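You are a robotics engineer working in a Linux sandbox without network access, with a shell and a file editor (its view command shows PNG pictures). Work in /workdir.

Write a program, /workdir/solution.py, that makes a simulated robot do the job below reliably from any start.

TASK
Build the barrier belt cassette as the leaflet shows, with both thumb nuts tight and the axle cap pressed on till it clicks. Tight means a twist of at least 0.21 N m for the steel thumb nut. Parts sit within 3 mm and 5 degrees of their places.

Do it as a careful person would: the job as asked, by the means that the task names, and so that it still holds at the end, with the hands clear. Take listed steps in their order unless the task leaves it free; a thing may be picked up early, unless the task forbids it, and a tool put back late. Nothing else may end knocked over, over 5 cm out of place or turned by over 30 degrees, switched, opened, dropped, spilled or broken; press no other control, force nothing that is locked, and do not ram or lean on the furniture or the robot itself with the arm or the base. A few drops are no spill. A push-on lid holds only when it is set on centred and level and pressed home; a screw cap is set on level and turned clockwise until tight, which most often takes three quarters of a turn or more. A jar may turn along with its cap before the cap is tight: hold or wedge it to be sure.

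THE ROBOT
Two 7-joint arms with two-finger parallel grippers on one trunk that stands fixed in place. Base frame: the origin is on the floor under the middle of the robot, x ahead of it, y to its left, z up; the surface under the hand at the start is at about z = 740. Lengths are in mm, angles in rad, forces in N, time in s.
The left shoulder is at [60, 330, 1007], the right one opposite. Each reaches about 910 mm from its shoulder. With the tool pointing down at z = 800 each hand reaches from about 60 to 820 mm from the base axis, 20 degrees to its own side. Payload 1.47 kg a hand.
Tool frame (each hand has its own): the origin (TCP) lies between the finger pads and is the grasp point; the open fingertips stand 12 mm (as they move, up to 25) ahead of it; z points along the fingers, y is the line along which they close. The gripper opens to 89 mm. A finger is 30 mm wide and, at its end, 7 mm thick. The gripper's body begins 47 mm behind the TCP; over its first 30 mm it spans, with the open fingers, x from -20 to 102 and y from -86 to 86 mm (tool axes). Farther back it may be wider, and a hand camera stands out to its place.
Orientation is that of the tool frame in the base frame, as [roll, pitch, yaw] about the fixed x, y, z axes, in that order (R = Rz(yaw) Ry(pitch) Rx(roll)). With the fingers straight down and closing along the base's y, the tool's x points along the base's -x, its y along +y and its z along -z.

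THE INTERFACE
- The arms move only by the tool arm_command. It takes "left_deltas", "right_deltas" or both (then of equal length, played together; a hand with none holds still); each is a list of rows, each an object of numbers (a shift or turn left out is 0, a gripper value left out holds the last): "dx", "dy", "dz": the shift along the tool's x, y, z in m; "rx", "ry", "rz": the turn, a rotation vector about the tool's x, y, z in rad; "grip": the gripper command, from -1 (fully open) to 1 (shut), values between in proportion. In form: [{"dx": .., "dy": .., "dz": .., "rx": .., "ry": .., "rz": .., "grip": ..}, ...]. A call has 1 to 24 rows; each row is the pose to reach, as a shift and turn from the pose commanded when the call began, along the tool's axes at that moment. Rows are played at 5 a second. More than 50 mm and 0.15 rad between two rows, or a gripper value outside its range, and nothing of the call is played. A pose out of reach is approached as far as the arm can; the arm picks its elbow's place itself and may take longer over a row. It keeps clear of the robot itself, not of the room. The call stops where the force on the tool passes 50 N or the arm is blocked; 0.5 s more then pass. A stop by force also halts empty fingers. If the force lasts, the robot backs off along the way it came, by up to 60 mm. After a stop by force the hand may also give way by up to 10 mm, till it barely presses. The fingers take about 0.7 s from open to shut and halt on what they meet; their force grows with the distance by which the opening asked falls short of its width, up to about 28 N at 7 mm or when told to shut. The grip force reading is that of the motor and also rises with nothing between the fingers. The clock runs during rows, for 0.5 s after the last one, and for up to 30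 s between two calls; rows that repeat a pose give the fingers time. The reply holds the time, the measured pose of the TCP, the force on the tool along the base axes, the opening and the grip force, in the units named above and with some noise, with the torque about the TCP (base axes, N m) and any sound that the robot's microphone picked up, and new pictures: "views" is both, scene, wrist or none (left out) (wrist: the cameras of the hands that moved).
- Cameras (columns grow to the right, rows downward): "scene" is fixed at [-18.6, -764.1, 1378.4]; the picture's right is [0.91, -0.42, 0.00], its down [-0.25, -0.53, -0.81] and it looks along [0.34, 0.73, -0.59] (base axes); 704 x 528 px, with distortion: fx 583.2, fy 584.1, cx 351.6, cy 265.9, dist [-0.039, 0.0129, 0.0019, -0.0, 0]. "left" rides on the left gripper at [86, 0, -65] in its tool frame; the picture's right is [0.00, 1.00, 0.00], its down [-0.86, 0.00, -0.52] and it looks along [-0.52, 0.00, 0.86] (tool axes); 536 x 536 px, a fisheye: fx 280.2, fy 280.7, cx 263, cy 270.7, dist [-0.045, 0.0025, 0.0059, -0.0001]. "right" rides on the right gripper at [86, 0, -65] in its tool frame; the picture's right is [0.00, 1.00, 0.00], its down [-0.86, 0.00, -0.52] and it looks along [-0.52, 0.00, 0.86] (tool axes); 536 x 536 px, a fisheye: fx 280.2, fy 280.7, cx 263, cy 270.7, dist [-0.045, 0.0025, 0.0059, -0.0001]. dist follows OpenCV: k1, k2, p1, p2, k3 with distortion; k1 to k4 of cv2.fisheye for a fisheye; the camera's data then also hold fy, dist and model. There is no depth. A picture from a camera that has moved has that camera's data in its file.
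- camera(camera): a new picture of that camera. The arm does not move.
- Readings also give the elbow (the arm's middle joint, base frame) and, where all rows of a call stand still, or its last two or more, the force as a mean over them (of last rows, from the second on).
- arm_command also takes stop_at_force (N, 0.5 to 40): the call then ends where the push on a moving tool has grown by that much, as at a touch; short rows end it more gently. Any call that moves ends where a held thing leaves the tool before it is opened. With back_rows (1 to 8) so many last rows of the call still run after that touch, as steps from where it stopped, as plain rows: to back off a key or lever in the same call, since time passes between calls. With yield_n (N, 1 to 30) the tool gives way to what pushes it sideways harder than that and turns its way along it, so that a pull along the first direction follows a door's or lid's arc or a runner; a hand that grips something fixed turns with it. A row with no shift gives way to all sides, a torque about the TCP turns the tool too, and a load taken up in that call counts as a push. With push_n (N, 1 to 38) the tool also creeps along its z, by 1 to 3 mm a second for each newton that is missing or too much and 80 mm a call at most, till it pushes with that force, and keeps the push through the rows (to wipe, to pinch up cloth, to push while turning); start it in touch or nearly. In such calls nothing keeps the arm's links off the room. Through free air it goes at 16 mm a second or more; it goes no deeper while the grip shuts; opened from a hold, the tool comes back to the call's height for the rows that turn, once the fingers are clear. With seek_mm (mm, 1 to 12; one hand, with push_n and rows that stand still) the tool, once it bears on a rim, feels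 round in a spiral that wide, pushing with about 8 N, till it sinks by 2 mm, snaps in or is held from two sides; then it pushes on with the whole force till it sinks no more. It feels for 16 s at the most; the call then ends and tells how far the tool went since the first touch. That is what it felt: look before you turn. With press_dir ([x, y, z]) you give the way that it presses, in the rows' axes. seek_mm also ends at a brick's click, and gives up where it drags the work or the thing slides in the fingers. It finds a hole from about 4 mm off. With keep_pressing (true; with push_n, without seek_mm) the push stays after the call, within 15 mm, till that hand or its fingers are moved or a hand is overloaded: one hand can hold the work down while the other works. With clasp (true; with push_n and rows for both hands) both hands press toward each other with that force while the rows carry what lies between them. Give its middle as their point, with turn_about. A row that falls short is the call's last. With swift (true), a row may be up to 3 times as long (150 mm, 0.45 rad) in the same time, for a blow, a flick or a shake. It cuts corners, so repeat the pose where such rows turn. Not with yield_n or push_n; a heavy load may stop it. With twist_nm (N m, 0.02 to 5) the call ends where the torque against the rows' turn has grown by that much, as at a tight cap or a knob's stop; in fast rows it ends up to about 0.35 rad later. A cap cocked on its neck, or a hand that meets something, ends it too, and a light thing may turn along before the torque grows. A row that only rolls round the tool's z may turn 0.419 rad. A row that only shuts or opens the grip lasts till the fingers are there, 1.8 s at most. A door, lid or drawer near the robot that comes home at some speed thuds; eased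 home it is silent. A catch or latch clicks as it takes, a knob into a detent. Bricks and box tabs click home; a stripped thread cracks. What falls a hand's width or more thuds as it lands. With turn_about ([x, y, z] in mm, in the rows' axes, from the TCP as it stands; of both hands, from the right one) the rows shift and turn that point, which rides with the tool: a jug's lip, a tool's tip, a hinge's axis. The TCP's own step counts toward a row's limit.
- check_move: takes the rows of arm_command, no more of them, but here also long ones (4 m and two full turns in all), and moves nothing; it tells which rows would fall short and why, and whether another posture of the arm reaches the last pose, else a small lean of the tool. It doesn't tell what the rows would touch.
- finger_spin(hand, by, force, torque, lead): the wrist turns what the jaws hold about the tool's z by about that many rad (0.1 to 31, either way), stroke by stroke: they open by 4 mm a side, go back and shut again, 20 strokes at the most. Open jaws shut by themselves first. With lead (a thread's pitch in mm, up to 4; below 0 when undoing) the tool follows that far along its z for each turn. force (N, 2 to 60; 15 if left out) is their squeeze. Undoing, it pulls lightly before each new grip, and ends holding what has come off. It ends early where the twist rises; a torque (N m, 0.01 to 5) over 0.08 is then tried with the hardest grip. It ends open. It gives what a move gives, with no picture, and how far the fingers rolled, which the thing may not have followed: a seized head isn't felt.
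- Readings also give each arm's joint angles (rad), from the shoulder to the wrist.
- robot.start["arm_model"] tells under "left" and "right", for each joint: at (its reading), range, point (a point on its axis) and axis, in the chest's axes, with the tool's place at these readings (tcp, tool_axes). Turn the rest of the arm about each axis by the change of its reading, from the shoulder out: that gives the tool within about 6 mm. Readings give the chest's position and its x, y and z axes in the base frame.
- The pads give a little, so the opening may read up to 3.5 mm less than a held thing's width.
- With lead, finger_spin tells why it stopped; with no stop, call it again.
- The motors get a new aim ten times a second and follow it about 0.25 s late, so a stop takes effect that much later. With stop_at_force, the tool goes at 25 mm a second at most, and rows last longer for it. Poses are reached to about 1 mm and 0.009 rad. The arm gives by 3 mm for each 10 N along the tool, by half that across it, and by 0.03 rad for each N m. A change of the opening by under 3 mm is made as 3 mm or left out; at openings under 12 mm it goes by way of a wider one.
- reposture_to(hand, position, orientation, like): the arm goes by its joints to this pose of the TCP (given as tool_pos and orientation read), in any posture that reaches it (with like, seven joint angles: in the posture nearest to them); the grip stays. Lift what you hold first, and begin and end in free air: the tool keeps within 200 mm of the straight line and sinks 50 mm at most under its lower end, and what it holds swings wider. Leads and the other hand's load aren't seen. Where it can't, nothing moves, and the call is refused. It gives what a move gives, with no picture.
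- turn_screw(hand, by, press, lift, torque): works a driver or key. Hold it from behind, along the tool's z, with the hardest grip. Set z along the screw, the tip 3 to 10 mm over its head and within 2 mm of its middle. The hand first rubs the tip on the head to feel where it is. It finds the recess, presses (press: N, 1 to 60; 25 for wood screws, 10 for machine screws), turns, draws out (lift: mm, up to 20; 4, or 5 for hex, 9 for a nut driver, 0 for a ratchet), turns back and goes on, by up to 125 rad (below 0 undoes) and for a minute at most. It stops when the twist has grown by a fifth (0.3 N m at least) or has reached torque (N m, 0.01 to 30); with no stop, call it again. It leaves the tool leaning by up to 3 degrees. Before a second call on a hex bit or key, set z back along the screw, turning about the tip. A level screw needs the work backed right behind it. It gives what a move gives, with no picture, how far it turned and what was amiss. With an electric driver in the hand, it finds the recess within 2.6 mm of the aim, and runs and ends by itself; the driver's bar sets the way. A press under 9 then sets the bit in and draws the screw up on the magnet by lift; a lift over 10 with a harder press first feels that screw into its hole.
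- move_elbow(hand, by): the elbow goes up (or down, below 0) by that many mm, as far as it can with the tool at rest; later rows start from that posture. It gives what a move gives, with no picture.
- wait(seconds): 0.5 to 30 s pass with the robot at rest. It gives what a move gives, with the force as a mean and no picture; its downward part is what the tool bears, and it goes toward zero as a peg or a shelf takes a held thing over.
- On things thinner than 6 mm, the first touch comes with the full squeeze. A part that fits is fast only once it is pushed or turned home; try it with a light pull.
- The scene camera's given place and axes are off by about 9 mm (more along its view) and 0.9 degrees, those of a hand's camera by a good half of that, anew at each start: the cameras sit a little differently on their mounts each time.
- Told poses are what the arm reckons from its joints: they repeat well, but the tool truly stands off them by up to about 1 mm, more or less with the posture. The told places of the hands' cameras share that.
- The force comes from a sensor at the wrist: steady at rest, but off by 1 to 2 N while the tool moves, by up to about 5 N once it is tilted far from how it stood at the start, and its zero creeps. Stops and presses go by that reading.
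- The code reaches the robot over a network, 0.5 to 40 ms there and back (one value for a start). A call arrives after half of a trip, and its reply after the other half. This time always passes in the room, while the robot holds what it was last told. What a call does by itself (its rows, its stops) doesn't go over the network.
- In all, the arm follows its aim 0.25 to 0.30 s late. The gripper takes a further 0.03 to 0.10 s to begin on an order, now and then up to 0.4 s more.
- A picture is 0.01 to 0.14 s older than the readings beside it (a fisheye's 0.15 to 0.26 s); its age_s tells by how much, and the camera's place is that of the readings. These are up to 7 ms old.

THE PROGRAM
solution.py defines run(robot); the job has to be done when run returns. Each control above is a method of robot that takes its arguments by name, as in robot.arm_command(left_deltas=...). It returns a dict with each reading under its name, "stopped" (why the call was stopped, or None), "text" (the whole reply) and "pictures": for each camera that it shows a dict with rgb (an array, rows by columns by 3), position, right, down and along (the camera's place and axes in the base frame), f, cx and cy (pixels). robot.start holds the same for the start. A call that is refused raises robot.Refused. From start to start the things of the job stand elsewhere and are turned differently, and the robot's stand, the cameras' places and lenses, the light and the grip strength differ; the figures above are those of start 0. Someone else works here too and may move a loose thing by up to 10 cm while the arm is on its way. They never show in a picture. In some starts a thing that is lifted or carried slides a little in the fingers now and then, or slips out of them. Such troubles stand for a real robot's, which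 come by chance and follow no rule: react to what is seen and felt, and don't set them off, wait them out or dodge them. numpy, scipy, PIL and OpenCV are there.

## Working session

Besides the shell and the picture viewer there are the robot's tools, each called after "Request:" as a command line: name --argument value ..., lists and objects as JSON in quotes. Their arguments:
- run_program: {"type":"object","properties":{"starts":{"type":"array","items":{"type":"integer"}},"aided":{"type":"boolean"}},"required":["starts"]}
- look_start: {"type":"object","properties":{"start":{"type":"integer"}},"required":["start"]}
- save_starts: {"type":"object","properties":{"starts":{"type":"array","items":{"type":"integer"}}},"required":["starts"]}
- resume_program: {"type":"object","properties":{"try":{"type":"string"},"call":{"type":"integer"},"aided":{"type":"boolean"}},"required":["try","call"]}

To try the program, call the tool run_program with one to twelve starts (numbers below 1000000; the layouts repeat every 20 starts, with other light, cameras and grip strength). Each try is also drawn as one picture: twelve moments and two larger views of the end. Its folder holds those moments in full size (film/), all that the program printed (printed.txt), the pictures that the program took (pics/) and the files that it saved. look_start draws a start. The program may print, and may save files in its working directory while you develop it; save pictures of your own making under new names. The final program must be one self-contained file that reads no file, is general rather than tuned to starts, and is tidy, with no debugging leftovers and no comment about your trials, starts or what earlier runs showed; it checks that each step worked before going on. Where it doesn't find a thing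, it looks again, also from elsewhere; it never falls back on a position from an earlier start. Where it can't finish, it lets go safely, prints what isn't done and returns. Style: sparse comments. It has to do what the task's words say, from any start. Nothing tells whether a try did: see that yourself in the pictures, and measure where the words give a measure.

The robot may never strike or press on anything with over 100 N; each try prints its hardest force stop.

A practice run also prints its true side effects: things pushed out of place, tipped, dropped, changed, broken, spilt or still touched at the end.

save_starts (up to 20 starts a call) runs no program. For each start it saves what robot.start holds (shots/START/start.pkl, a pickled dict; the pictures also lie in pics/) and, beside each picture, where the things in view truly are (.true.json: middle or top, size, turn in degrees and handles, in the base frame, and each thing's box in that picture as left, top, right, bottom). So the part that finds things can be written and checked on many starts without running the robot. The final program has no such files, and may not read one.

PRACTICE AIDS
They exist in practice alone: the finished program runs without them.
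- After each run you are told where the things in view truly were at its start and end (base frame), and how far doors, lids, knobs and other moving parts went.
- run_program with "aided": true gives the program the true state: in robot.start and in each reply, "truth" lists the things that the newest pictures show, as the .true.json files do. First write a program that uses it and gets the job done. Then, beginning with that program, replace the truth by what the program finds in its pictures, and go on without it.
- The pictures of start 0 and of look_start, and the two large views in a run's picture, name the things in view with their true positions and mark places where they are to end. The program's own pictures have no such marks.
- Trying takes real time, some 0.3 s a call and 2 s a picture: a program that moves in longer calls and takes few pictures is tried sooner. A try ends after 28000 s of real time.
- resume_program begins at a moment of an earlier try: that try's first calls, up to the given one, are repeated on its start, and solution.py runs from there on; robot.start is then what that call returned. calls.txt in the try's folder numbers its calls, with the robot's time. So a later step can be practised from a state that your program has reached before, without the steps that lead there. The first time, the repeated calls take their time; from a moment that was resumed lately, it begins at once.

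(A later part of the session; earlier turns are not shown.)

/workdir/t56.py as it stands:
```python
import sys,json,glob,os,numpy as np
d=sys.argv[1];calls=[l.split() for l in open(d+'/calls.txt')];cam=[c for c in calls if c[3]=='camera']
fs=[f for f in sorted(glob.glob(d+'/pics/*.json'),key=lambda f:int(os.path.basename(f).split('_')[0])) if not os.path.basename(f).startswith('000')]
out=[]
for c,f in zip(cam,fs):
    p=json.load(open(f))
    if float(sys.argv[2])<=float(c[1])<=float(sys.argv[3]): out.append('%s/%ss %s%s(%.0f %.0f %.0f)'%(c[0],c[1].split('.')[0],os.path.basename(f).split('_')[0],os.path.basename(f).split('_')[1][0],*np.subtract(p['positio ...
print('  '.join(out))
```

```bash
cd /workdir; sed -n 1,340p src/e_job.py
```

```text
# The job

TRAVEL, HIGH = 165.0, 260.0
OPEN, LET_GO = 10.0, 6.0
PATIENCE = 1800
SURVEY = {'right': [(380, -470), (560, -400), (560, -150), (380, -150)], 'left': [(380, 300), (560, 300), (470, 100)]}
FEEL = [(0, 0)] + [tuple(point[:2]) for radius in (0.9, 1.8) for point in ring(radius, 0, 4)]
TAPS = [[(0, 0), (0, 0), (0.6, 0), (-0.6, 0)], [(0, 0), (0, 0.6), (0, -0.6), (1.2, 0), (-1.2, 0)], FEEL[:5]]
MEETING = shift(420, 0, HIGH - 40)


class Stuck(Exception):
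    """The job can't go on."""


def turns_of(pose, kind):
    count = KINDS[kind].turns
    return [pose @ spin(z=turn * TURN / count) for turn in range(count)]


def leeway(room):
    """A rating of the hand's room."""
    return np.interp(room, (-5, -3, 0, 1, 5), (-1000, -200, -60, -20, 0))


@dataclass
class Move:
    """One part on its way. Seat is in the base's frame, held is the part's pose in the tool's,
    rest is how it is to be set down (None to hand it over), and push is its shift if it is only pushed."""
    arm: Arm
    thing: Thing
    hold: Hold
    step: Step = None
    seat: np.ndarray = None
    rest: np.ndarray = field(default_factory=shift)
    held: np.ndarray = None
    push: np.ndarray = None

    @property
    def tool(self):
        return self.thing.pose @ self.hold.tool

    @property
    def holding(self):
        return self.held is not None and abs(self.arm.gap - self.hold.width) < 2.5


class Job:
    def __init__(self, robot):
        readings = dict(robot.start)
        self.arms = [Arm(robot, side, readings) for side in ('right', 'left')]
        self.bench, self.busy, self.misses = Bench(), None, []

    def use(self, arm):
        if self.busy not in (None, arm):
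            self.busy.rise(HIGH)
            self.busy.park()
        self.busy = arm

    # Looking round

    def scan(self, arm, inward):
        self.use(arm)
        views = []
        for x, y in SURVEY[arm.side]:
            arm.swing(camera_over(x, y - arm.sign * inward, -arm.sign * TURN / 4, 375))
            views.append(arm.look())
        return views

    def orbit(self, arm, centre, radius, height):
        """Views of a place from all round."""
        poses = [camera_over(*centre[:2, 3], arm.bearing(centre) + deg(roll), height - lower) @ shift(x=radius)
                 for roll, lower in ((60, 0), (140, 35), (220, 0), (300, 35))[::arm.sign]]
        arm.swing(poses[0])
        views = []
        for pose in poses:
            if arm.go(pose) or not views:
                views.append(arm.look())
        return views

    def vantage(self, arm, pose):
        """The place nearest to a pose over which an arm can turn its hand freely."""
        tall = self.bench.clutter[self.bench.clutter[:, 2] > 170, :2]
        for share in np.linspace(0, 1, 16):
            spot = shift(*pose[:2, 3] * (1 - share) + share * np.array([420, 150 * arm.sign]))
            easy = not arm.strain(spot @ DOWN) and 270 < arm.reach(spot @ DOWN) < 590
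            if easy and ranges(tall, spot[:2, 3]).min(initial=np.inf) > 145:
                break
        return spot

    def find_base(self, arm):
        """Finds the base, and from it how an arm's camera sits. Returns the wide views and the close ones."""
        bench, yaws = self.bench, np.arange(72) * TURN / 72
        for inward in (0, 80):
            arm.mount = np.eye(4)
            wide = self.scan(arm, inward)
            if bench.base is None or inward:
                finds = [candidates(view, bench.built, shift(440, -50), 250, yaws, 3, 1)[0] for view in wide]
                bench.base = max(finds, key=lambda find: find[1])[0]
            close = self.orbit(arm, bench.base, 20, 300)
            bench.base, support = calibrate(close, wide, bench.built, bench.base)
            log('calibrated', arm.side, six_of(arm.mount) * (1, 1, 1, 100, 100, 100), bench.base, support)  #DEV
            if support > 0.5:
                return wide, close
        raise Stuck('the base was not found')

    def survey(self):
        bench, views, close = self.bench, [], []
        for arm in self.arms:
            arm.park()
        for arm in self.arms:
            wide, around = self.find_base(arm)
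            views, close = views + wide, close + around
        bench.register(views)
        bench.map_clutter(views + close)
        for arm in self.arms:
            arm.wall = np.percentile(arm.sign * CELLS[bench.table & (CELLS[..., 0] < 400), 1], 99)
            while arm.aside < 530 and ranges(bench.clutter, (400, (arm.aside + 25) * arm.sign)).min() > 90:
                arm.aside += 25

    def look_round(self, place):
        """Views of a place from all round, by the arm that gets nearest."""
        arm = min(self.arms, key=lambda arm: apart(self.vantage(arm, place), place) - 30 * (arm is self.busy))
        self.use(arm)
        arm.rise(HIGH)
        arm.set_gap(FULL_GAP)
        centre = self.vantage(arm, place)
        views = self.orbit(arm, centre, 115, 325)
        nearest = min(views, key=lambda view: apart(view.eye, self.bench.base))
        if apart(nearest.eye, self.bench.base) < 130:
            self.bench.follow_base(nearest)
        return views, centre

    def find(self, kind, place, views, centre):
        """Searches for a missing part from where it was last, and on over the whole table."""
        bench, best = self.bench, Thing(kind, place)
        spots = CELLS[bench.table & (CELLS[..., 0] < 700)]
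        while True:
            thing = search(views, kind, centre, 230, bench.known(), bench.table)
            if thing.merit > 0.38 and apart(thing.pose, centre) > 70:
                closer = self.look_round(thing.pose)[0]
                thing = search(closer, kind, thing.pose, 80, bench.known(), bench.table, [thing.pose])
            log('  found', kind, carry(thing.pose, middle_of(thing.shape)), 'up', thing.pose[:3, 2], thing.merit, np.round(getattr(thing, 'info', 0), 2))  #DEV
            best = max(best, thing, key=lambda thing: thing.merit)
            spots = spots[np.minimum(ranges(spots, centre[:2, 3]), ranges(spots, place[:2, 3]) + 50) > 190]
            if best.merit > (0.53 if kind in ('roller', 'pillar') else 0.61) or not len(spots):
                break
            nearest = spots[ranges(spots, best.pose[:2, 3]).argmin()]
            place = shift(*spots[ranges(spots, nearest) < 200].mean(0))
            views, centre = self.look_round(place)
        if best.merit < 0.48:
            raise Stuck(f'the {kind} is nowhere on the table')
        bench.things.append(best)
        return best

    # Planning

    def drawback(self, arm, tool):
        """What speaks against a tool pose, grips that have missed there included."""
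        return arm.awkwardness(tool) + sum(10 + 60 * (other is arm and np.abs(tool - miss)[:3, :3].max() < 0.4)
                                           for other, miss in self.misses if apart(tool, miss) < 25)

    def best_turn(self, arm, poses, hold, play, others):
        """Of poses in which a part looks the same, the one that suits the hand best, and its rating."""
        def rating(pose):
            tool = pose @ hold.tool
            return self.bench.room(tool, (hold.width, hold.width + play), others) - self.drawback(arm, tool)
        return max(((rating(pose), pose) for pose in poses), key=lambda pair: pair[0])

    def next_steps(self):
        """The two pads go in either order."""
        return [step for step in self.bench.todo if step.hold] or self.bench.todo[:1]

    def plan(self):
        """The best choice of arm, part and hold for the next step."""
        bench, plans = self.bench, []
        for arm, step in product(self.arms, self.next_steps()):
            seats = turns_of(bench.base @ step.seat, step.kind)[:1 if step.hold else None]
            cassette = [] if step.hold else [(bench.built, bench.base)]
            for hold in [step.hold] if step.hold else KINDS[step.kind].holds:
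                at_seat, seat = self.best_turn(arm, seats, hold, LET_GO, cassette)
                for thing in bench.at_hand(step.kind):
                    near = [(shape, pose) for shape, pose in bench.known(thing) if apart(pose, thing.pose) < 220]
                    at_part, pose = self.best_turn(arm, turns_of(thing.pose, step.kind), hold, OPEN, near)
                    rating = 2 * at_seat + at_part + 5 * (arm is self.busy) - 0.3 * max(0, -arm.sign * pose[1, 3] - 20)
                    plans.append((rating, pose, Move(arm, thing, hold, step, inverse(bench.base) @ seat)))
        rating, pose, move = max(plans, key=lambda plan: plan[0])
        move.thing.pose = pose
        return move

    def cramped(self, move):
        """Whether the usual hold has no room, is out of reach, or has missed twice."""
        room = clearance(move.tool, move.hold.width + OPEN, self.bench.obstacles(move.thing))
        log('  room', room)  #DEV
        missed = sum(apart(move.tool, miss) < 25 for _, miss in self.misses)
        return room < 1 or move.arm.span(move.tool) > LONGEST - 10 or missed > 1

    def handiest(self, tool):
        return min(self.arms, key=lambda arm: self.drawback(arm, tool) - 3 * (arm is self.busy))

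    def plan_rescue(self, thing):
        """The best way, if any, to take or push a part that lies wrong or has no room."""
        others, own = self.bench.obstacles(thing), carry(thing.pose, WHOLE_SHAPES[thing.kind].skin(4))
        others = others[ranges(others, thing.pose[:2, 3]) < 350]
        best, bar = None, -300
        for rating, tool, width, rest in regrips(thing):
            arm = self.handiest(tool)
            rating -= self.drawback(arm, tool)
            if rating <= bar or clearance(tool, width + PLAY, own) < 0.5:
                continue
            rating += leeway(min(clearance(tool, gap, others) for gap in (width, width + PLAY)))
            move = Move(arm, thing, Hold(inverse(thing.pose) @ tool, width), rest=rest)
            if rating > bar and thing.kind == 'panel' and rest is not None:
                rating += min(0, self.plan_set_down(move, inverse(move.hold.tool))[0])
            if rating > bar:
                best, bar = move, rating
        for rating, tool, push in sorted(shoves(thing, self.bench), key=lambda shove: -shove[0]) if bar < 20 else []:
            arm = self.handiest(tool)
            rating -= self.drawback(arm, tool)
            if rating > bar and rating + leeway(clearance(tool, 0, others)) > bar:
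                rating += leeway(min(clearance(shift(*way) @ tool, 0, others) for way in np.linspace(0, push, 8)))
                if rating > bar:
                    best, bar = Move(arm, thing, Hold(inverse(thing.pose) @ tool, 0), push=push), rating
        best and log('  rescue', best.arm.side, bar, best.tool, 'tilt', np.degrees(np.arctan2(best.tool[2, 0], -best.tool[2, 2])), 'width', best.hold.width, 'rest', best.rest if best.rest is None else best.rest[2, :3], 'push', best.push, 'room', clearance(best.tool, best.hold.width + PLAY * (best.push is None), others))  #DEV
        return best

    def plan_set_down(self, move, held):
        """The rating and pose of the best place for a part: a free spot, or a slot for an upright panel."""
        bench, arm, thing = self.bench, move.arm, move.thing
        stands = move.rest[2, 2] > 0.99 or move.rest[2, 2] < -0.99 and thing.kind not in ONE_WAY_UP
        rest = move.rest
        places = [(0, slot) for slot in bench.free_slots(thing) if thing.kind == 'panel' and stands]
        if places:
            rest = np.eye(4) if rest[2, 2] > 0 else flipped(thing.shape, np.eye(4))
        else:
            spots, room = bench.free_spots(thing)
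            ratings = np.minimum(room, 80) / 2 - 40 - np.abs(ranges(spots, arm.shoulder) - 430) / 10
            ratings -= ranges(spots, arm.pose[:2, 3]) / 30 + np.maximum(0, -arm.sign * spots[:, 1]) / 10
            for _ in range(14):
                spot = spots[ratings.argmax()]
                places += [(ratings.max(), flat(*spot, yaw)) for yaw in np.arange(12) * TURN / 12]
                ratings[ranges(spots, spot) < 50] -= 100
        others, later = bench.obstacles(thing), [] if stands else regrips(Thing(thing.kind, rest))[:48:8]

        def ease(tool, width, arms):
            return leeway(clearance(tool, width + PLAY, others) / 3) - min(arm.awkwardness(tool) for arm in arms)

        best = -np.inf, None
        for rating, place in places:
            tool = place @ rest @ inverse(held)
            if rating - arm.awkwardness(tool) <= best[0]:
                continue
            rating += ease(tool, move.hold.width, [arm])
            if rating > best[0] and later:
                rating += max(regrip.rating - later[0].rating + ease(place @ regrip.tool, regrip.width, self.arms)
                              for regrip in later)
            best = max(best, (rating, place @ rest), key=lambda pair: pair[0])
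        return best

    # Picking up and setting down

    def close_on(self, move, tool):
        """Shuts the fingers on a part and lifts it."""
        arm = move.arm
        arm.set_gap(0)
        move.held = nudge(six_of(inverse(arm.pose) @ tool) * (1, 0, 1, 0, 1, 0)) @ inverse(move.hold.tool)
        log('  gripped', arm.gap, arm.read('contact_force'))  #DEV
        if not move.step and arm.gap > 0.6 * move.hold.width:
            move.hold = move.hold._replace(width=arm.gap)
        if not move.holding:
            raise Failed('the grip missed')
        foot = lowest(move.thing.shape, move.thing.pose)
        if move.step:
            lifted = arm.go(raised(arm.aim, 30), step=10) and arm.go(raised(tool, TRAVEL - foot))
        else:
            lifted = arm.go(raised(arm.aim, TRAVEL - foot), step=5, stop_at_force=15)
        if not (lifted and move.holding):
            raise Failed('it did not come up')

    def pick(self, move):
        arm, hold, thing = move.arm, move.hold, move.thing
        self.use(arm)
        arm.rise(TRAVEL + 45)
        arm.swing(at_height(move.tool, TRAVEL + 45))
        arm.set_gap(hold.width + OPEN)
        reach_in = thing.shape.height - hold.tool[2, 3] + tip_reach(hold.width)
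        if not self.bench.follow(thing, arm.look()):
            raise Failed('it is no longer there')
        if not arm.go(raised(move.tool, reach_in + 14), step=10, stop_at_force=6):
            raise Failed('the way to it is blocked')
        if not self.bench.follow(thing, arm.look()):
            raise Failed('it is no longer there')
        if not arm.go(raised(move.tool, reach_in + 5), move.tool, step=4, stop_at_force=5):
            raise Failed('the fingers met something')
        self.close_on(move, move.tool)

    def come_over(self, arm, tool):
        """Goes high above a tool pose, turning the hand while it is upright."""
        return arm.go(upright(arm.aim, HIGH), upright(tool, HIGH), at_height(tool, HIGH))

    def reach_for(self, move, gap):
        """Brings the fingers down to a part that lies anyhow."""
        arm, tool = move.arm, move.tool
        self.use(arm)
        arm.rise(HIGH)
        arm.swing(upright(tool, HIGH))
        arm.set_gap(gap)
        if not (self.come_over(arm, tool) and arm.go(raised(tool, 12), step=10, stop_at_force=6)):
            raise Failed('the way to it is blocked')
        arm.look()  #DEV
        if not arm.go(tool, step=2, stop_at_force=5):
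            if arm.pose[2, 3] > tool[2, 3] + 3:
                raise Failed('the fingers met something')
            arm.go(raised(arm.aim, 1.2))

    def shove(self, move):
        """Pushes a part along with shut fingers, and returns where it should be."""
        arm = move.arm
        self.reach_for(move, 0)
        start = arm.aim
        arm.go(shift(*move.push) @ start, step=4, stop_at_force=4)
        way = arm.pose[:3, 3] - start[:3, 3]
        log('  pushed', way, arm.read('contact_force'))  #DEV
        arm.look()  #DEV
        arm.go(shift(*-4 * move.push / np.linalg.norm(move.push)) @ arm.aim)
        arm.go(at_height(arm.aim, TRAVEL), step=5, stop_at_force=8)
        self.misses.append((arm, move.tool))
        return shift(*way) @ move.thing.pose

    def hand_over(self, move):
        """Turns a panel that is held by its edges upright, and passes it to the other hand for the usual hold."""
        giver, taker = sorted(self.arms, key=lambda arm: arm is not move.arm)
        hold, edge = KINDS['panel'].holds[0], move.held
        if edge[0, 2] > 0:
            edge = flipped(move.thing.shape, edge)
        poses = turns_of(MEETING, 'panel')
        pose = min(poses, key=lambda pose: giver.sign * (pose @ inverse(edge))[1, 2])
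        if not (self.come_over(giver, pose @ inverse(edge)) and giver.go(pose @ inverse(edge)) and move.holding):
```

```bash
cd /workdir; sed -n 341,650p src/e_job.py
```

```text
            raise Failed('it did not get to the other hand')
        pose = min(turns_of(giver.pose @ edge, 'panel'), key=lambda pose: taker.awkwardness(pose @ hold.tool))
        above = raised(pose @ hold.tool, 60)
        taken = taker.swing(shift(y=100 * taker.sign) @ above) and taker.go(above, gap=24)
        taker.look()  #DEV
        if taken and taker.go(pose @ hold.tool, step=5, stop_at_force=5):
            taker.set_gap(0)
        log('  handed', giver.pose, giver.gap, taker.pose, taker.gap, taker.force, giver.read('joint angles'))  #DEV
        if abs(taker.gap - hold.width) > 2.5:
            taker.set_gap(24)
            taker.go(above, shift(y=100 * taker.sign) @ above)
            taker.park()
            raise Failed('the other hand did not take it')
        giver.set_gap(FULL_GAP)
        away = shift(y=70 * giver.sign) @ giver.aim
        giver.go(away, shift(y=120 * giver.sign) @ upright(away, HIGH))
        giver.park()
        move.arm, move.hold, move.held, move.step = taker, hold, inverse(hold.tool), self.bench.todo[0]
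        seat = self.best_turn(taker, turns_of(self.bench.base @ move.step.seat, 'panel'), hold, LET_GO, [])[1]
        self.busy, move.seat = taker, inverse(self.bench.base) @ seat
        if not taker.go(at_height(taker.aim, TRAVEL + hold.tool[2, 3])):
            raise Failed('it did not come down')

    def take_up(self, move):
        self.reach_for(move, move.hold.width + PLAY)
        if np.ptp(move.thing.cloud[:, 2]) < 6 and not move.arm.go(raised(move.tool, -5), step=1.2, stop_at_force=3):
            # The fingertips move ahead as they shut, and are to end just on the table.
            move.arm.go(raised(move.arm.aim, 2))
        self.close_on(move, move.tool)
        if move.rest is None:
            self.hand_over(move)

    def set_down(self, move):
        """Stands a held part on the table or in the stand, and returns where."""
        arm, bench = move.arm, self.bench
        pose = self.plan_set_down(move, move.held)[1]
        log('  set down', pose, pose @ inverse(move.held))  #DEV
        if not (self.come_over(arm, pose @ inverse(move.held)) and move.holding):
            raise Failed('it did not get to a free place')
        arm.look()  #DEV
        if lowest(move.thing.shape, pose) > 1:
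            if pose[2, 2] < 0:
                pose, move.held = flipped(move.thing.shape, pose), flipped(move.thing.shape, move.held)
            move.held = bench.follow_held(arm.look(), 'panel', move.held)
            move.seat = inverse(bench.base) @ pose
            self.feed_on(move, STAND_TOP)
        else:
            tool = pose @ inverse(move.held)
            tool = raised(tool, max(0, -carry(tool, hand_corners(move.hold.width))[:, 2].min()))
            if arm.go(raised(tool, 14), step=10, stop_at_force=5):
                arm.go(raised(tool, -3), step=1.5, stop_at_force=3)
            log('  touched', arm.pose[2, 3] - tool[2, 3], arm.force)  #DEV
        if not move.holding:
            raise Failed('it slipped')
        arm.look()  #DEV
        self.let_go(move, PLAY)
        return pose

    def let_go(self, move, play=LET_GO):
        arm = move.arm
        move.held = None
        arm.set_gap(min(FULL_GAP, max(arm.gap, move.hold.width + play)))
        if not arm.go(at_height(arm.aim, max(AXLE_TOP + 45, arm.aim[2, 3] + 40)), step=5, stop_at_force=8):
            raise Failed('the hand caught on something')

    # Fitting

    def over_seat(self, move, height, x=0.0, y=0.0):
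        """The tool's pose with the part's foot at a height over its seat, and off it along the tool's x and y."""
        tool = self.bench.base @ at_height(move.seat, height) @ inverse(move.held)
        return shift(*upright(tool, 0)[:3, :2] @ (x, y)) @ tool

    def level(self, move):
        """The height of the held part's foot."""
        return (inverse(self.bench.base) @ move.arm.pose @ move.held)[2, 3]

    def take_aim(self, move):
        """Looks straight down on the cassette, with the part held beside it."""
        arm, bench, kind = move.arm, self.bench, move.step.kind
        goal = self.over_seat(move, TRAVEL)
        spot = goal.copy()
        spot[:2, 3] = (flat(*bench.base[:2, 3], yaw_of(goal)) @ shift(x=95 if kind == 'lid' else 80))[:2, 3]
        if not arm.go(arm.rolled(spot, arm.roll(goal))) or not move.holding:
            raise Failed('it did not get to the cassette')
        view = arm.look()
        move.held = bench.follow_held(view, kind, move.held)
        if not bench.follow_base(view, [(SHAPES[kind], view.hand @ move.held)]):
            raise Failed('the base is out of sight')

    def descend(self, move, height, aside=0.0):
        arm = move.arm
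        if not (arm.go(self.over_seat(move, TRAVEL, aside), self.over_seat(move, AXLE_TOP + 12, aside))
                and arm.go(self.over_seat(move, height, aside), step=5, stop_at_force=5)):
            raise Failed('the way down is blocked')

    def tap_in(self, move, taps):
        """Taps a pad down till it finds its pocket, lightly so that it doesn't turn in the fingers."""
        arm, rim, gap = move.arm, move.step.entry, move.arm.gap
        self.descend(move, rim + 15, aside=-3)
        free = arm.torque
        if not arm.go(self.over_seat(move, rim + 9, -1.5), self.over_seat(move, rim + 4), step=3, stop_at_force=6):
            raise Failed('the way down is blocked')
        for x, y in taps:
            arm.go(self.over_seat(move, rim + 8, x, y), self.over_seat(move, rim + 4, x, y))
            if arm.gap < gap - 0.15:
                raise Failed('it has moved in the fingers')
            arm.resync()
            view = arm.look()
            self.bench.follow_seat(view, move.seat, [(SHAPES['pad'], view.hand @ move.held)])
            hover, rubbing = arm.force, (arm.torque - free)[1]
            if abs(rubbing) > 0.12:
                # Lean the palm away from the rod that it rubs on.
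                move.held = move.held @ spin(*move.hold.tool[:3, 1] * deg(-0.4) * np.sign(rubbing))
            rows = [self.over_seat(move, rim + 1.2, x, y)]
            for depth in (1.2, 2.4, 3.6):
                arm.play(rows + [self.over_seat(move, rim - depth, x, y)] * 2)
                rows = []
                if not move.holding:
                    raise Failed('it slipped')
                if hover[2] - arm.force[2] > 2:
                    break
            log('  tap', x, y, depth, self.level(move), rubbing, 'F', arm.force - hover)  #DEV
            if self.level(move) < rim - 1.3:
                return
        raise Failed('it does not go in')

    def feed_on(self, move, entry):
        """Sets a part on its rod or into its slot, feeling round if it sticks, and lets it down."""
        arm, kind = move.arm, move.thing.kind
        shallow = kind in ('nut', 'cap')
        self.descend(move, entry + 10)
        for x, y in FEEL:
            arm.go(self.over_seat(move, max(entry, min(self.level(move), entry + 7)) + 3, x, y))
            free = arm.go(self.over_seat(move, entry - (4 if shallow else 7), x, y), step=1.5, stop_at_force=7)
            log('  enter', x, y, free, self.level(move), arm.force, arm.read('torque'))  #DEV
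            if not move.holding:
                raise Failed('it slipped')
            if self.level(move) < entry - (0.8 if shallow else 3.5):
                break
        else:
            raise Failed('it does not go in')
        # The palm must stay above the axle, so the lowest rings slide the rest of the way, as does a part that binds.
        bottom = max(move.seat[2, 3] - 2, AXLE_TOP + 5 - 47 - move.hold.tool[2, 3] if kind in ('bush', 'drum') else 0)
        nearly = self.over_seat(move, min(bottom + 8, entry - 7), x, y)
        if free and not shallow and arm.go(nearly, step=5, stop_at_force=8):
            arm.go(self.over_seat(move, bottom, x, y), step=1.5, stop_at_force=6)
        log('  lowered', self.level(move), bottom, arm.force)  #DEV
        if kind == 'lid' and self.level(move) > STUD_TOP - 3:
            raise Failed('it rests on the studs')

    def lift_out(self, move):
        if move.holding and lowest(move.thing.shape, move.arm.pose @ move.held) < TRAVEL - 5:
            move.arm.go(raised(move.arm.aim, TRAVEL - self.level(move)), step=5, stop_at_force=15)

    def insert(self, move):
        for taps in TAPS:
            try:
                self.take_aim(move)
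                return self.tap_in(move, taps) if move.step.kind == 'pad' else self.feed_on(move, move.step.entry)
            except Failed as trouble:
                log('  trouble', trouble, move.arm.pose, move.arm.gap, move.arm.force)  #DEV
                if taps is TAPS[-1] or not move.holding:
                    raise
                self.lift_out(move)

    def tighten(self, move):
        arm = move.arm
        for _ in range(6):
            reply = arm.call('finger_spin', hand=arm.side, by=31, force=15, torque=0.27, lead=1.25)
            arm.resync()
            log('  spun', inverse(self.bench.base) @ arm.pose @ move.held, arm.gap)  #DEV
            if 'torque asked' in reply['text']:
                return
        raise Failed('it does not get tight')

    def press(self, move):
        """Presses the cap with shut fingers till it clicks."""
        arm, top = move.arm, self.bench.base @ move.seat
        move.held = None
        arm.set_gap(move.hold.width + LET_GO)
        hover = upright(top @ move.hold.tool, top[2, 3] + move.thing.shape.height + tip_reach(0) + 14)
        for _ in range(3):
            arm.go(hover)
            arm.set_gap(0)
            arm.go(raised(hover, -16), step=2, stop_at_force=4)
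            log('  touch', arm.pose)  #DEV
            arm.play([arm.aim] * 14, push_n=38)
            heard = arm.readings['text']
            log('  pressed', arm.pose, arm.read('contact_force'))  #DEV
            arm.go(raised(arm.aim, 50))
            arm.resync()
            log('  off', arm.pose, arm.read('contact_force'))  #DEV
            if 'snap' in heard or 'click' in heard:
                return
        raise Failed('it does not click')

    def fit_part(self, move):
        self.insert(move)
        if move.step.kind == 'nut':
            self.tighten(move)
        if move.step.kind == 'cap':
            self.press(move)
        self.let_go(move)
        view = move.arm.look()
        self.bench.follow_base(view, [(move.thing.shape, self.bench.base @ move.step.seat)])
        if not self.bench.seated(move.step, view):
            raise Failed('it is not in its place')

    # Putting things right

    def back_off(self, move):
        """Frees the hand after a failure. Returns about where the part is now."""
        arm, place = move.arm, move.thing.pose if move.held is None else move.arm.pose
        if move.held is None:
            self.misses.append((arm, move.tool))
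        elif move.thing.kind == 'pad' and arm.gap > 10:
            move.hold = move.hold._replace(width=arm.gap)
        try:
            if move.holding and move.step:
                self.lift_out(move)
                move.rest = shift()
                return self.set_down(move)
            if move.holding and move.rest is None and arm.pose[2, 3] > TRAVEL:
                move.rest = shift(*-move.thing.pose[:2, 3]) @ move.thing.pose
                return self.set_down(move)
            if move.holding:
                arm.go(at_height(arm.aim, 10), step=5, stop_at_force=4)
            self.let_go(move, PLAY)
        except Failed as trouble:
            log('  back off', trouble, arm.pose, arm.gap)  #DEV
            move.held, place = None, arm.pose
            arm.set_gap(min(FULL_GAP, move.hold.width + PLAY))
            arm.go(at_height(arm.aim, HIGH), step=5, stop_at_force=20)
        return place

    def fell_into_place(self, kind, views):
        """Ticks off a step whose missing part is seen in its seat."""
        bench = self.bench
        for step in self.next_steps() if kind not in ('nut', 'cap') else []:
            if sum(apart(view.eye, bench.base) < 200 and bench.seated(step, view) for view in views) > 1:
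                bench.tick_off(step)
                return True
        return False

    def next_move(self, kind, stray):
        """What to do next for a kind of part. A stray one that can't be gripped waits till its fellows are fitted."""
        move = self.plan_rescue(stray) if stray and not stray.ready else None
        if (not move or move.push is not None) and self.bench.at_hand(kind):
            move = self.plan()
            if self.cramped(move):
                move = self.plan_rescue(move.thing)
        if not move:
            raise Stuck(f'the {kind} lies where the hand cannot get at it')
        return move

    def do_next(self):
        bench, self.misses = self.bench, []
        kind, give_up = bench.todo[0].kind, self.busy.time + PATIENCE
        strays = [thing for thing in bench.stock(kind) if not thing.ready]
        place = next((thing.pose for thing in strays + bench.stock(kind)), bench.base)
        bench.forget(*strays)
        for _ in range(12):
            if self.busy.time > give_up:
                break
            stray = None
            if bench.lacks(kind):
                views, centre = self.look_round(place)
                if self.fell_into_place(kind, views):
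                    return
                stray = self.find(kind, place, views, centre)
            move = self.next_move(kind, stray)
            log(len(STEPS) - len(bench.todo), kind, move.step and move.step.seat[:2, 3], move.arm.side, move.thing.pose, move.arm.readings['time_s'])  #DEV
            try:
                if move.push is not None:
                    place = self.shove(move)
                    continue
                (self.pick if move.step else self.take_up)(move)
                if move.step:
                    self.fit_part(move)
                    return bench.tick_off(move.step)
                place = self.set_down(move)
            except Failed as trouble:
                log('  TROUBLE', trouble, move.arm.pose, move.arm.gap, move.arm.read('contact_force'))  #DEV
                move.arm.look()  #DEV
                place = self.back_off(move)
            finally:
                bench.forget(move.thing)
        raise Stuck(f'the {kind} does not go into its place')

    def clear_away(self):
        for arm in sorted(self.arms, key=lambda arm: arm is not self.busy):
            arm.rise(HIGH)
            arm.park()


def run(robot):
    job = Job(robot)
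    try:
        job.survey()
        while job.bench.todo:
            job.do_next()
    except (Failed, Stuck) as trouble:
        print(f'Stopped: {trouble}. Not fitted: {", ".join(step.kind for step in job.bench.todo)}.')
    job.clear_away()
```

```bash
cd /workdir; cat src/b_shapes.py; cat build.py final.py tr lg
```

```text
# Shapes

Solid = namedtuple('Solid', 'x y low high half_x half_y round')


def post(radius, high, low=0.0, x=0.0, y=0.0):
    return Solid(x, y, low, high, radius, radius, True)


def block(half_x, half_y, high, low=0.0, x=0.0, y=0.0):
    return Solid(x, y, low, high, half_x, half_y, False)


def ring(radius, z, count=16, x=0.0, y=0.0):
    """Edge points round a level circle, as rows of place and direction."""
    angle = (np.arange(count) + 0.5) * TURN / count
    cos, sin = np.cos(angle), np.sin(angle)
    return np.c_[x + radius * cos, y + radius * sin, np.full(count, z), -sin, cos, np.zeros(count)]


def line(start, end, count):
    start, way = np.array(start, float), np.subtract(end, start)
    share = (np.arange(count)[:, None] + 1) / (count + 1)
    return np.c_[start + share * way, np.tile(way / np.linalg.norm(way), (count, 1))]


def frame(half_x, half_y, z, count_x, count_y, x=0.0, y=0.0):
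    corners = [(x + a * half_x, y + b * half_y, z) for a, b in ((-1, -1), (1, -1), (1, 1), (-1, 1), (-1, -1))]
    return np.vstack([line(corners[i], corners[i + 1], (count_x, count_y)[i % 2]) for i in range(4)])


def move_edges(pose, edges):
    return np.c_[carry(pose, edges[:, :3]), edges[:, 3:] @ pose[:3, :3].T]


@dataclass
class Shape:
    """A thing in its own frame: its bulk, its edges, its round flanks, and the colours on and around it."""
    solids: list
    rims: list
    flanks: list = field(default_factory=list)
    spots: list = field(default_factory=list)
    ground: list = field(default_factory=list)

    def __add__(self, other):
        return Shape(self.solids + other.solids, self.rims + other.rims, self.flanks + other.flanks,
                     self.spots + other.spots, self.ground + other.ground)

    def moved(self, pose):
        """Its bulk and edges after a shift and quarter turns about z."""
        def move(solid):
            x, y, low = carry(pose, (solid.x, solid.y, solid.low))
            halves = np.abs(pose[:2, :2]) @ (solid.half_x, solid.half_y)
            return Solid(x, y, low, solid.high + pose[2, 3], *halves, solid.round)
        return Shape([move(solid) for solid in self.solids], [move_edges(pose, rim) for rim in self.rims],
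                     [move(solid) for solid in self.flanks])

    @property
    def height(self):
        return max(solid.high for solid in self.solids)

    def skin(self, pitch):
        """Points on its sides and tops."""
        points = []
        for x, y, low, high, half_x, half_y, is_round in self.solids:
            for scale, bottom in ((1, low), (0.5, high), (0, high)):
                a, b = scale * half_x + 0.01, scale * half_y + 0.01
                for z in np.linspace(high, bottom, int(np.ceil((high - bottom) / pitch)) + 1):
                    points.append(ring(a, z, 4 * int(2 * a / pitch) + 4, x, y) if is_round else
                                  frame(a, b, z, int(2.5 * a / pitch) + 1, int(2.5 * b / pitch) + 1, x, y))
        return np.vstack(points)[:, :3]

    @cached_property
    def cloud(self):
        return self.skin(8)

    def edges(self, eye):
        edges = list(self.rims)
        for solid in self.flanks:
            x, y = eye[0] - solid.x, eye[1] - solid.y
            spread = np.arccos(min(1, solid.half_x / np.hypot(x, y)))
            for angle in np.arctan2(y, x) + np.array([-spread, spread]):
                at = solid.x + solid.half_x * np.cos(angle), solid.y + solid.half_x * np.sin(angle)
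                edges.append(line((*at, solid.low), (*at, solid.high), int((solid.high - solid.low) / 11) + 2))
        return np.vstack(edges)


class Outlined(Shape):
    """A shape whose faces look too much alike to show the edges between them."""

    def edges(self, eye):
        edges = super().edges(eye)
        rays = edges[:, :3] - eye
        aside = np.cross(edges[:, 3:], rays)
        aside *= 0.6 / np.linalg.norm(aside, axis=1, keepdims=True)
        inner = np.all([blocked(edges[:, :3] + rays + side * aside, eye, self.solids, 0) for side in (-1, 1)], 0)
        return edges[~inner]


def blocked(points, eye, solids, margin=-0.15):
    """Which points the solids hide from the eye."""
    rays = eye - points
    rays = np.where(np.abs(rays) < 1e-6, 1e-6, rays)
    hidden = np.zeros(len(points), bool)
    for solid in solids:
        low = np.array([solid.x - solid.half_x, solid.y - solid.half_y, solid.low]) - margin
        high = np.array([solid.x + solid.half_x, solid.y + solid.half_y, solid.high]) + margin
        a, b = (low - points) / rays, (high - points) / rays
        enter, leave = np.minimum(a, b).max(1).clip(0), np.maximum(a, b).min(1).clip(None, 1)
        if solid.round:
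            offset, level = points[:, :2] - (solid.x, solid.y), rays[:, :2]
            nearest = np.clip(-(offset * level).sum(1) / (level ** 2).sum(1), enter, np.maximum(enter, leave))
            leave[np.linalg.norm(offset + nearest[:, None] * level, axis=1) > solid.half_x + margin] = -1
        hidden |= leave > enter
    return hidden


def gripper(gap):
    """The hand as boxes in the tool frame; the last two are the camera and its stalk."""
    tip, half = tip_reach(gap), gap / 2
    boxes = [block(24, 50.5, -47, -62, x=4), block(26, 50.5, -62, -80, x=3), block(29, 50.5, -80, -100, x=2),
             block(38, 50, -100, -260), block(12, 14, -82, -120, x=-42)]
    for side in (-1, 1):
        boxes += [block(15, 3.5, tip, tip - 42, y=side * (half + 3.5)),
                  block(8, 3, tip - 7, tip - 42, y=side * (half + 10)),
                  block(14, 8, tip - 42, tip - 54, y=side * (half + 11)),
                  block(7, 10, tip - 46, tip - 60, y=side * (half + 24)),
                  block(7, 19, tip - 60, tip - 96, y=side * (min(half, 34) + 33))]
    return boxes + [block(17, 14, -60, -100, x=88), block(22, 6, -85, -125, x=52)]


def hand_corners(gap):
    return np.array([corner for x, y, low, high, half_x, half_y, _ in gripper(gap)
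                     for corner in product((x - half_x, x + half_x), (y - half_y, y + half_y), (low, high))])


def depth_in(solids, points):
    """How deep each point lies in the solids; below zero, how far it is from them."""
    depth = np.full(len(points), -50.0)
    for x, y, low, high, half_x, half_y, is_round in solids:
        out = np.abs(points - (x, y, (low + high) / 2))
        if is_round:
            out[:, :2] = np.hypot(out[:, 0], out[:, 1])[:, None] * (1, 0)
        out -= half_x, half_y, (high - low) / 2
        depth = np.maximum(depth, -np.linalg.norm(out.clip(0), axis=1) - out.max(1).clip(None, 0))
    return depth


def clearance(tool, gap, points):
    """How far the hand at a pose stays from points; below zero if it meets them."""
    local = carry(inverse(tool), points)
    return -depth_in(gripper(gap), local[np.hypot(local[:, 0] - 20, local[:, 1]) < 130]).max(initial=-50)


def disc(radius, bore, height, colour):
    shape = Shape([post(radius, height)], [ring(radius, height, 12 + 4 * int(radius / 4))],
                  spots=[(colour, ring(0.6 * radius + 0.3 * bore, height, 8))],
                  ground=[('table', ring(radius + 9, height, 12))])
    return shape + Shape([], [ring(bore, height, 12)], spots=[('dark', ring(1, height, 3))]) if bore else shape


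def tube(radius, height, colour):
    return Shape([post(radius, height)], [ring(radius, height), ring(4.45, height, 12)], [post(radius, height)],
                 [(colour, ring(0.5 * radius + 2.3, height, 8)), ('dark', ring(2, height, 4))])


def slab(half_x, half_y, height, counts, foot, spots, ground, style=Shape):
    """A box that stands sunk up to the height of its foot."""
    corners = [(a * half_x, b * half_y) for a in (-1, 1) for b in (-1, 1)]
    rims = [frame(half_x, half_y, height, *counts), frame(half_x, half_y, foot, counts[0], 0 if foot else counts[1])]
    rims += [line((*at, foot), (*at, height), int(height / 15) + 2) for at in corners]
    return style([block(half_x, half_y, height)], rims, spots=spots, ground=ground)


def barrel(radius, high, low=0.0, bore=0.0, ends=None):
    rims = [ring(radius, z, 12 + 4 * int(radius / 4)) for z in (low, high)]
    rims += [ring(bore, z, 10) for z in (ends or (low, high)) if bore]
    return Shape([post(radius, high, low)], rims, [post(radius, high, low)])


def brick(half_x, half_y, height, counts):
    shape = slab(half_x, half_y, height, counts, 0, [], [], Outlined)
    shape.rims += [line((x, y, 0), (x, y, height), 3) for x in (-half_x, half_x) for y in (-half_y, half_y)]
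    return shape


PLATE = 12.0
CORNERS = [(49, 49), (-49, -49), (49, -49), (-49, 49)]
STUDS = CORNERS[2:]
PINS = [(11, -51), (-11, -51)]
SLOTS = [flat(-52.3, 0, np.pi / 2), flat(0, 52.3), flat(52.3, 0, np.pi / 2)]
AXLE_TOP, ROD_TOP, STUD_TOP, PIN_TOP, SLOT_TOP, POCKET_TOP = 138.0, 114.0, 126.0, 96.0, 24.0, 15.0
STAND_TOP = 26.0


def base_shape():
    rods = [(0, 0, AXLE_TOP)] + [(x, y, STUD_TOP if (x, y) in STUDS else ROD_TOP) for x, y in CORNERS]
    shape = Shape([block(59, 59, PLATE - 1)], [frame(59, 59, PLATE - 1, 16, 16)],
                  spots=[('grey', frame(38, 38, PLATE, 3, 3))], ground=[('table', frame(70, 70, 0, 3, 3))])
    for x, y, top in rods + [(x, y, PIN_TOP) for x, y in PINS]:
        shape += Shape([post(4, top - 2, PLATE, x, y)], [ring(2.9 if top == STUD_TOP else 2.2, top, 8, x, y)],
                       [post(3.9, top - 14, PLATE, x, y)])
    for slot in SLOTS:
        shape += Shape([block(40, 4.2, SLOT_TOP)], [frame(37.3, 2.45, SLOT_TOP, 8, 1)]).moved(slot)
        shape.spots.append(('dark', move_edges(slot, line((-37, 0, SLOT_TOP), (37, 0, SLOT_TOP), 6))))
    return shape + Shape([], [frame(7.6, 11.6, POCKET_TOP - 0.5, 2, 4, x) for x in (-25, 25)])


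SHAPES = {
    'base': base_shape(),
    'pad': slab(5.7, 9.8, 13.5, (5, 9), 0, [('brown', frame(4, 8, 13, 1, 3)), ('brown', frame(3, 7, 4, 1, 3))],
                [('table', ring(22, 7, 12))], Outlined),
    'bush': disc(11.9, 4.4, 14, 'grey'),
    'drum': disc(26.7, 4.7, 13.5, 'yellow'),
    'spool': disc(26.9, 4.3, 50.3, 'red') + Shape([], [ring(11.4, 50.3), ring(9, 50.3)],
                                                  spots=[('red', ring(22, 2, 8))]),
    'nut': disc(14.5, 4.1, 16.6, 'grey'),
    'cap': disc(10.8, 0, 15, 'red') + Shape([post(8.3, 17)], [ring(10.8, 0, 20)], spots=[('red', ring(7, 2, 8))]),
    'roller': tube(8.3, 88, 'yellow'),
    'pillar': tube(7.7, 93.5, 'grey'),
    'panel': slab(36.7, 1.9, 92, (12, 5), 12, [('dark', line((-41, 0, z), (41, 0, z), 9)) for z in (91, 55, 20)],
                  [('brown', frame(30, 14, 0, 4, 0))]),
    'lid': Shape([block(60, 60, 6), post(15.7, 20)],
                 [frame(60, 60, 6, 12, 12), ring(15.7, 20), ring(4.85, 20, 12)]
                 + [ring(4.9, 6, 8, x, y) for x, y in CORNERS],
                 spots=[('blue', frame(45, 45, 6, 3, 3))], ground=[('table', frame(70, 70, 0, 3, 3))]),
}
FEET = {'panel': frame(36.7, 1.9, 0, 0, 7), 'roller': ring(8.3, 0, 24), 'pillar': ring(7.7, 0, 24)}
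HELD_SHAPES = {**SHAPES, **{kind: SHAPES[kind] + Shape([], [foot]) for kind, foot in FEET.items()}}

# The parts as they look from any side; the first solid is the one to grip.
WHOLE_SHAPES = {
    'pad': brick(5.7, 9.8, 13.5, (4, 6)),
    'bush': barrel(11.9, 14, bore=4.4),
    'drum': barrel(26.8, 13.5, bore=4.7),
    'spool': barrel(27.3, 50.3, bore=11.4),
    'nut': barrel(14.5, 16.6, 6, 4.1, (0, 16.6)) + Shape([post(8, 6)], [ring(8, 0, 10)], [post(8, 6)]),
    'cap': barrel(10.8, 15.5, bore=4.2, ends=(0,)),
    'roller': barrel(8.3, 88, bore=4.45),
    'pillar': barrel(7.7, 93.5, bore=4.45),
    'panel': brick(36.7, 1.9, 92, (9, 0)),
    'lid': Shape(SHAPES['lid'].solids[::-1], SHAPES['lid'].rims),
}
import sys,base64,zlib,pickle,glob
# build.py UNTIL DROPS [run:done ...]   DROPS: 0 or count@first-last
src=''.join(open(f'src/{n}.py').read() for n in ('a_core','b_shapes','b_vision','c_arm','d_bench','d_search','e_job'))
states={}
for a in sys.argv[3:]:
    run,done=a.split(':');raw=open(f'runs/{run}/state{int(done):02d}.pkl','rb').read();s=pickle.loads(raw)
    t=[l.split()[3] for l in open(f'runs/{run}/trace.txt') if l.startswith(f"{s['calls']} ")] or [l.split()[3] for l in open(f'runs/{run}/trace.txt') if l.startswith(f"{s['calls']-1} ")]
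    print(run,'resume at call',s['calls'],t);states[float(t[0][1:])]=base64.b64encode(zlib.compress(raw)).decode()
open('solution.py','w').write(src+open('src/dev.py').read()+f'\nUNTIL={sys.argv[1]}\nDROPS={sys.argv[2]!r}\nSTATES={states!r}\n')
compile(open('solution.py').read(),'s','exec')
import ast,sys,re,collections
src=''.join(open(f'src/{n}.py').read() for n in ('a_core','b_shapes','b_vision','c_arm','d_bench','d_search','e_job'))
src=''.join(l for l in src.splitlines(True) if not l.rstrip().endswith('#DEV'))
src=src.replace("except Failed as trouble:\n","except Failed:\n")
tree=ast.parse(src);open(sys.argv[1] if len(sys.argv)>1 else 'solution.py','w').write(src)
# unused names
words=collections.Counter(re.findall(r'[A-Za-z_]\w*',src))
for n in ast.walk(tree):
    if isinstance(n,(ast.FunctionDef,ast.ClassDef)) and words[n.name]<2 and n.name not in('run','__add__'): print('unused',n.name)
    if isinstance(n,ast.FunctionDef):
        st={x.id for x in ast.walk(n) if isinstance(x,ast.Name) and isinstance(x.ctx,ast.Store)}|{a.arg for a in n.args.args}
        ld={x.id for x in ast.walk(n) if isinstance(x,ast.Name) and isinstance(x.ctx,ast.Load)}
        if st-ld-{'_','self'}: print('unused in',n.name,st-ld-{'_','self'})
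for n in tree.body:
    for x in ast.walk(n) if isinstance(n,(ast.Assign,ast.Import,ast.ImportFrom)) else []:
        name=x.id if isinstance(x,ast.Name) and isinstance(x.ctx,ast.Store) else (x.asname or x.name) if isinstance(x,ast.alias) else None
        if name and words[name]<2: print('unused',name)
L=src.split('\n');print(len(L),'lines; over 120:',sum(len(l)>120 for l in L),'max',max(map(len,L)),'log' in re.findall(r'\blog(?=\()(?<!np\.log)',src))
#!/bin/bash
# tr RUNGLOB [from] : the eventful lines
for d in runs/$1; do echo "== $d"; grep "TROUBLE\|trouble\|found\|rescue\|back off\|set down\|pushed\|DROP\|    > [a-z]\|Stuck\|Error\|touched\|slid.*XX" $d/log.txt | grep -v "finger_spin\|heard: snap" | awk -F'[][]' -v a=${2:-0} '$2>=a || $2==""' | sed 's/hand out of reach, approached as far as the arm can/OOR/' | cut -c1-${3:-165}; tail -1 $d/log.txt | cut -c1-100; done
#!/bin/bash
# lg RUN width
for d in runs/$1; do echo "== $d"; sed "s/head pan.*//" $d/log.txt | grep -v '^ \|^Traceback\|^$\|> [a-z_]* *$\|> [a-z_]* *{' | awk '{k=$0; sub(/^\[[0-9]*\]/,"",k); if (k!=p) print; p=k}' | cut -c1-${2:-170}; done
```

```bash
cd /workdir; ls runs/030_start109 runs/030_start109/film; cat runs/030_start109/printed.txt; tail -3 runs/030_start109/calls.txt; grep -n "finger_spin" runs/030_start109/calls.txt | cut -c1-100; python3 t56.py runs/030_start109 1000 5000 | cut -c1-9000
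```

```text
runs/030_start109:
calls.txt
film
film.png
pics
printed.txt
solution.py

runs/030_start109/film:
00_0s.png
01_51s.png
02_140s.png
03_231s.png
04_455s.png
05_697s.png
06_1022s.png
07_1274s.png
08_1756s.png
09_2167s.png
10_2806s.png
11_2961s.png
Stopped: the cap does not go into its place. Not fitted: cap.
1356 2957.3 s arm_command
1357 2959.8 s reposture_to
1358 2960.6 s reposture_to
583:583 1021.8 s finger_spin
584:584 1083.5 s finger_spin
585:585 1128.3 s finger_spin
1003:1003 1949.6 s finger_spin
1004:1004 2010.4 s finger_spin
1005:1005 2054.2 s finger_spin
589/1132s 644l(618 -140 248)  594/1139s 649l(414 122 275)  597/1147s 653l(413 120 119)  606/1159s 662l(387 107 323)  609/1163s 665l(534 82 288)  612/1167s 668l(583 222 324)  615/1171s 671l(454 295 290)  621/1180s 677l(462 100 324)  624/1184s 680l(608 81 289)  627/1188s 683l(652 222 325)  630/1192s 686l(520 291 289)  634/1196s 690l(573 260 274)  637/1204s 693l(572 261 120)  649/1223s 706l(461 100 324)  652/1227s 709l(607 82 289)  655/1231s 712l(652 222 324)  658/1235s 715l(520 291 289)  665/1251s 722r(459 -28 289)  668/1254s 725r(603 12 324)  671/1258s 728r(666 -121 290)  674/1262s 731r(546 -208 324)  679/1276s 737r(456 -29 290)  682/1280s 740r(598 10 325)  685/1283s 743r(662 -123 290)  688/1287s 746r(542 -210 325)  693/1301s 751r(562 -234 289)  696/1305s 754r(707 -262 325)  699/1308s 757r(706 -410 289)  702/1312s 760r(560 -434 324)  707/1327s 765r(482 -63 290)  710/1331s 768r(628 -35 325)  713/1334s 771r(681 -174 290)  716/1338s 774r(554 -250 324)  721/1352s 780r(194 44 289)  724/1355s 783r(296 152 324)  727/1359s 786r(420 68 290)  730/1363s 789r(359 -68 324)  736/1377s 795l(382 165 324)  739/1381s 798l(532 162 289)  742/1385s 801l(559 308 324)  745/1389s 804l(421 360 289)  767/1456s 827l(438 226 324)  770/1460s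 830l(583 251 289)  773/1464s 833l(584 399 324)  776/1467s 836l(438 427 289)  782/1482s 842l(429 40 323)  785/1486s 845l(572 0 289)  788/1490s 848l(637 134 324)  791/1493s 851l(516 220 289)  798/1510s 859r(457 -36 290)  801/1514s 862r(599 1 325)  804/1517s 865r(662 -132 290)  807/1521s 868r(540 -217 325)  812/1535s 873r(486 -68 290)  815/1539s 876r(632 -42 325)  818/1543s 879r(683 -181 290)  821/1546s 882r(554 -256 324)  827/1561s 888l(484 141 324)  830/1565s 891l(633 137 290)  833/1569s 894l(662 282 325)  836/1573s 897l(525 336 290)  843/1588s 905r(568 -292 290)  846/1591s 908r(709 -334 324)  849/1595s 911r(692 -481 289)  852/1599s 914r(544 -489 324)  857/1612s 919r(520 -99 289)  860/1616s 922r(668 -85 324)  863/1620s 925r(708 -228 289)  866/1623s 928r(573 -292 324)  871/1636s 933r(196 -35 290)  874/1640s 936r(314 56 325)  877/1644s 939r(423 -45 289)  880/1647s 942r(343 -170 325)  885/1660s 947r(282 -228 290)  888/1664s 950r(427 -253 325)  891/1668s 954r(429 -400 289)  894/1671s 957r(284 -428 325)  899/1684s 962r(192 137 290)  902/1687s 965r(283 253 325)  905/1691s 968r(414 185 289)  908/1695s 971r(369 44 325)  914/1709s 977l(438 227 325)  917/1713s 980l(584 251 290)  920/1716s 983l(586 399 324)  923/1720s 986l(439 426 290)  929/1733s 992l(277 237 325)  932/1737s 995l(422 269 290)  935/1740s 998l(416 416 325)  938/1744s 1001l(270 437 290)  944/1758s 1008l(446 209 325)  947/1761s 1011l(593 226 289)  950/1765s 1014l(600 375 324)  953/1769s 1017l(457 409 289)  975/1843s 1039l(439 221 323)  978/1846s 1042l(587 243 289)  981/1850s 1046l(590 392 324)  984/1854s 1049l(445 421 289)  988/1859s 1053l(529 401 274)  991/1867s 1056l(528 401 120)  998/1878s 1063l(534 -110 258)  1009/2058s 1076l(554 -184 248)  1015/2068s 1082r(507 -512 275)  1018/2075s 1085r(507 -512 121)  1032/2098s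 1099r(436 -114 290)  1035/2102s 1102r(583 -98 325)  1038/2106s 1105r(625 -240 289)  1041/2109s 1108r(492 -306 325)  1061/2176s 1129r(246 14 289)  1064/2180s 1132r(364 103 325)  1067/2184s 1135r(473 1 290)  1070/2187s 1138r(391 -123 325)  1091/2261s 1159r(247 7 289)  1094/2265s 1162r(368 95 325)  1097/2269s 1165r(475 -8 289)  1100/2272s 1168r(392 -131 324)  1121/2339s 1190r(222 26 290)  1124/2342s 1193r(335 122 325)  1127/2346s 1196r(450 28 290)  1130/2350s 1199r(377 -101 324)  1151/2420s 1221r(226 20 289)  1154/2423s 1224r(341 116 325)  1157/2427s 1227r(454 21 289)  1160/2431s 1230r(379 -108 325)  1181/2496s 1251r(224 27 290)  1184/2499s 1254r(336 123 325)  1187/2503s 1257r(452 29 290)  1190/2507s 1260r(378 -101 324)  1211/2579s 1282r(228 21 290)  1214/2583s 1285r(341 116 325)  1217/2586s 1288r(454 20 289)  1220/2590s 1291r(379 -109 325)  1242/2659s 1313l(229 -28 323)  1245/2663s 1317l(343 -123 290)  1248/2666s 1320l(457 -28 324)  1251/2670s 1323l(383 101 289)  1273/2742s 1345l(226 -21 325)  1276/2746s 1348l(340 -116 288)  1279/2749s 1351l(453 -20 325)  1282/2753s 1354l(380 108 289)  1305/2824s 1378r(222 25 290)  1308/2828s 1381r(334 121 325)  1311/2831s 1384r(448 28 290)  1314/2835s 1387r(376 -102 324)  1335/2905s 1408r(227 21 290)  1338/2909s 1411r(340 114 325)  1341/2913s 1414r(454 19 290)  1344/2917s 1417r(378 -108 325)
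```

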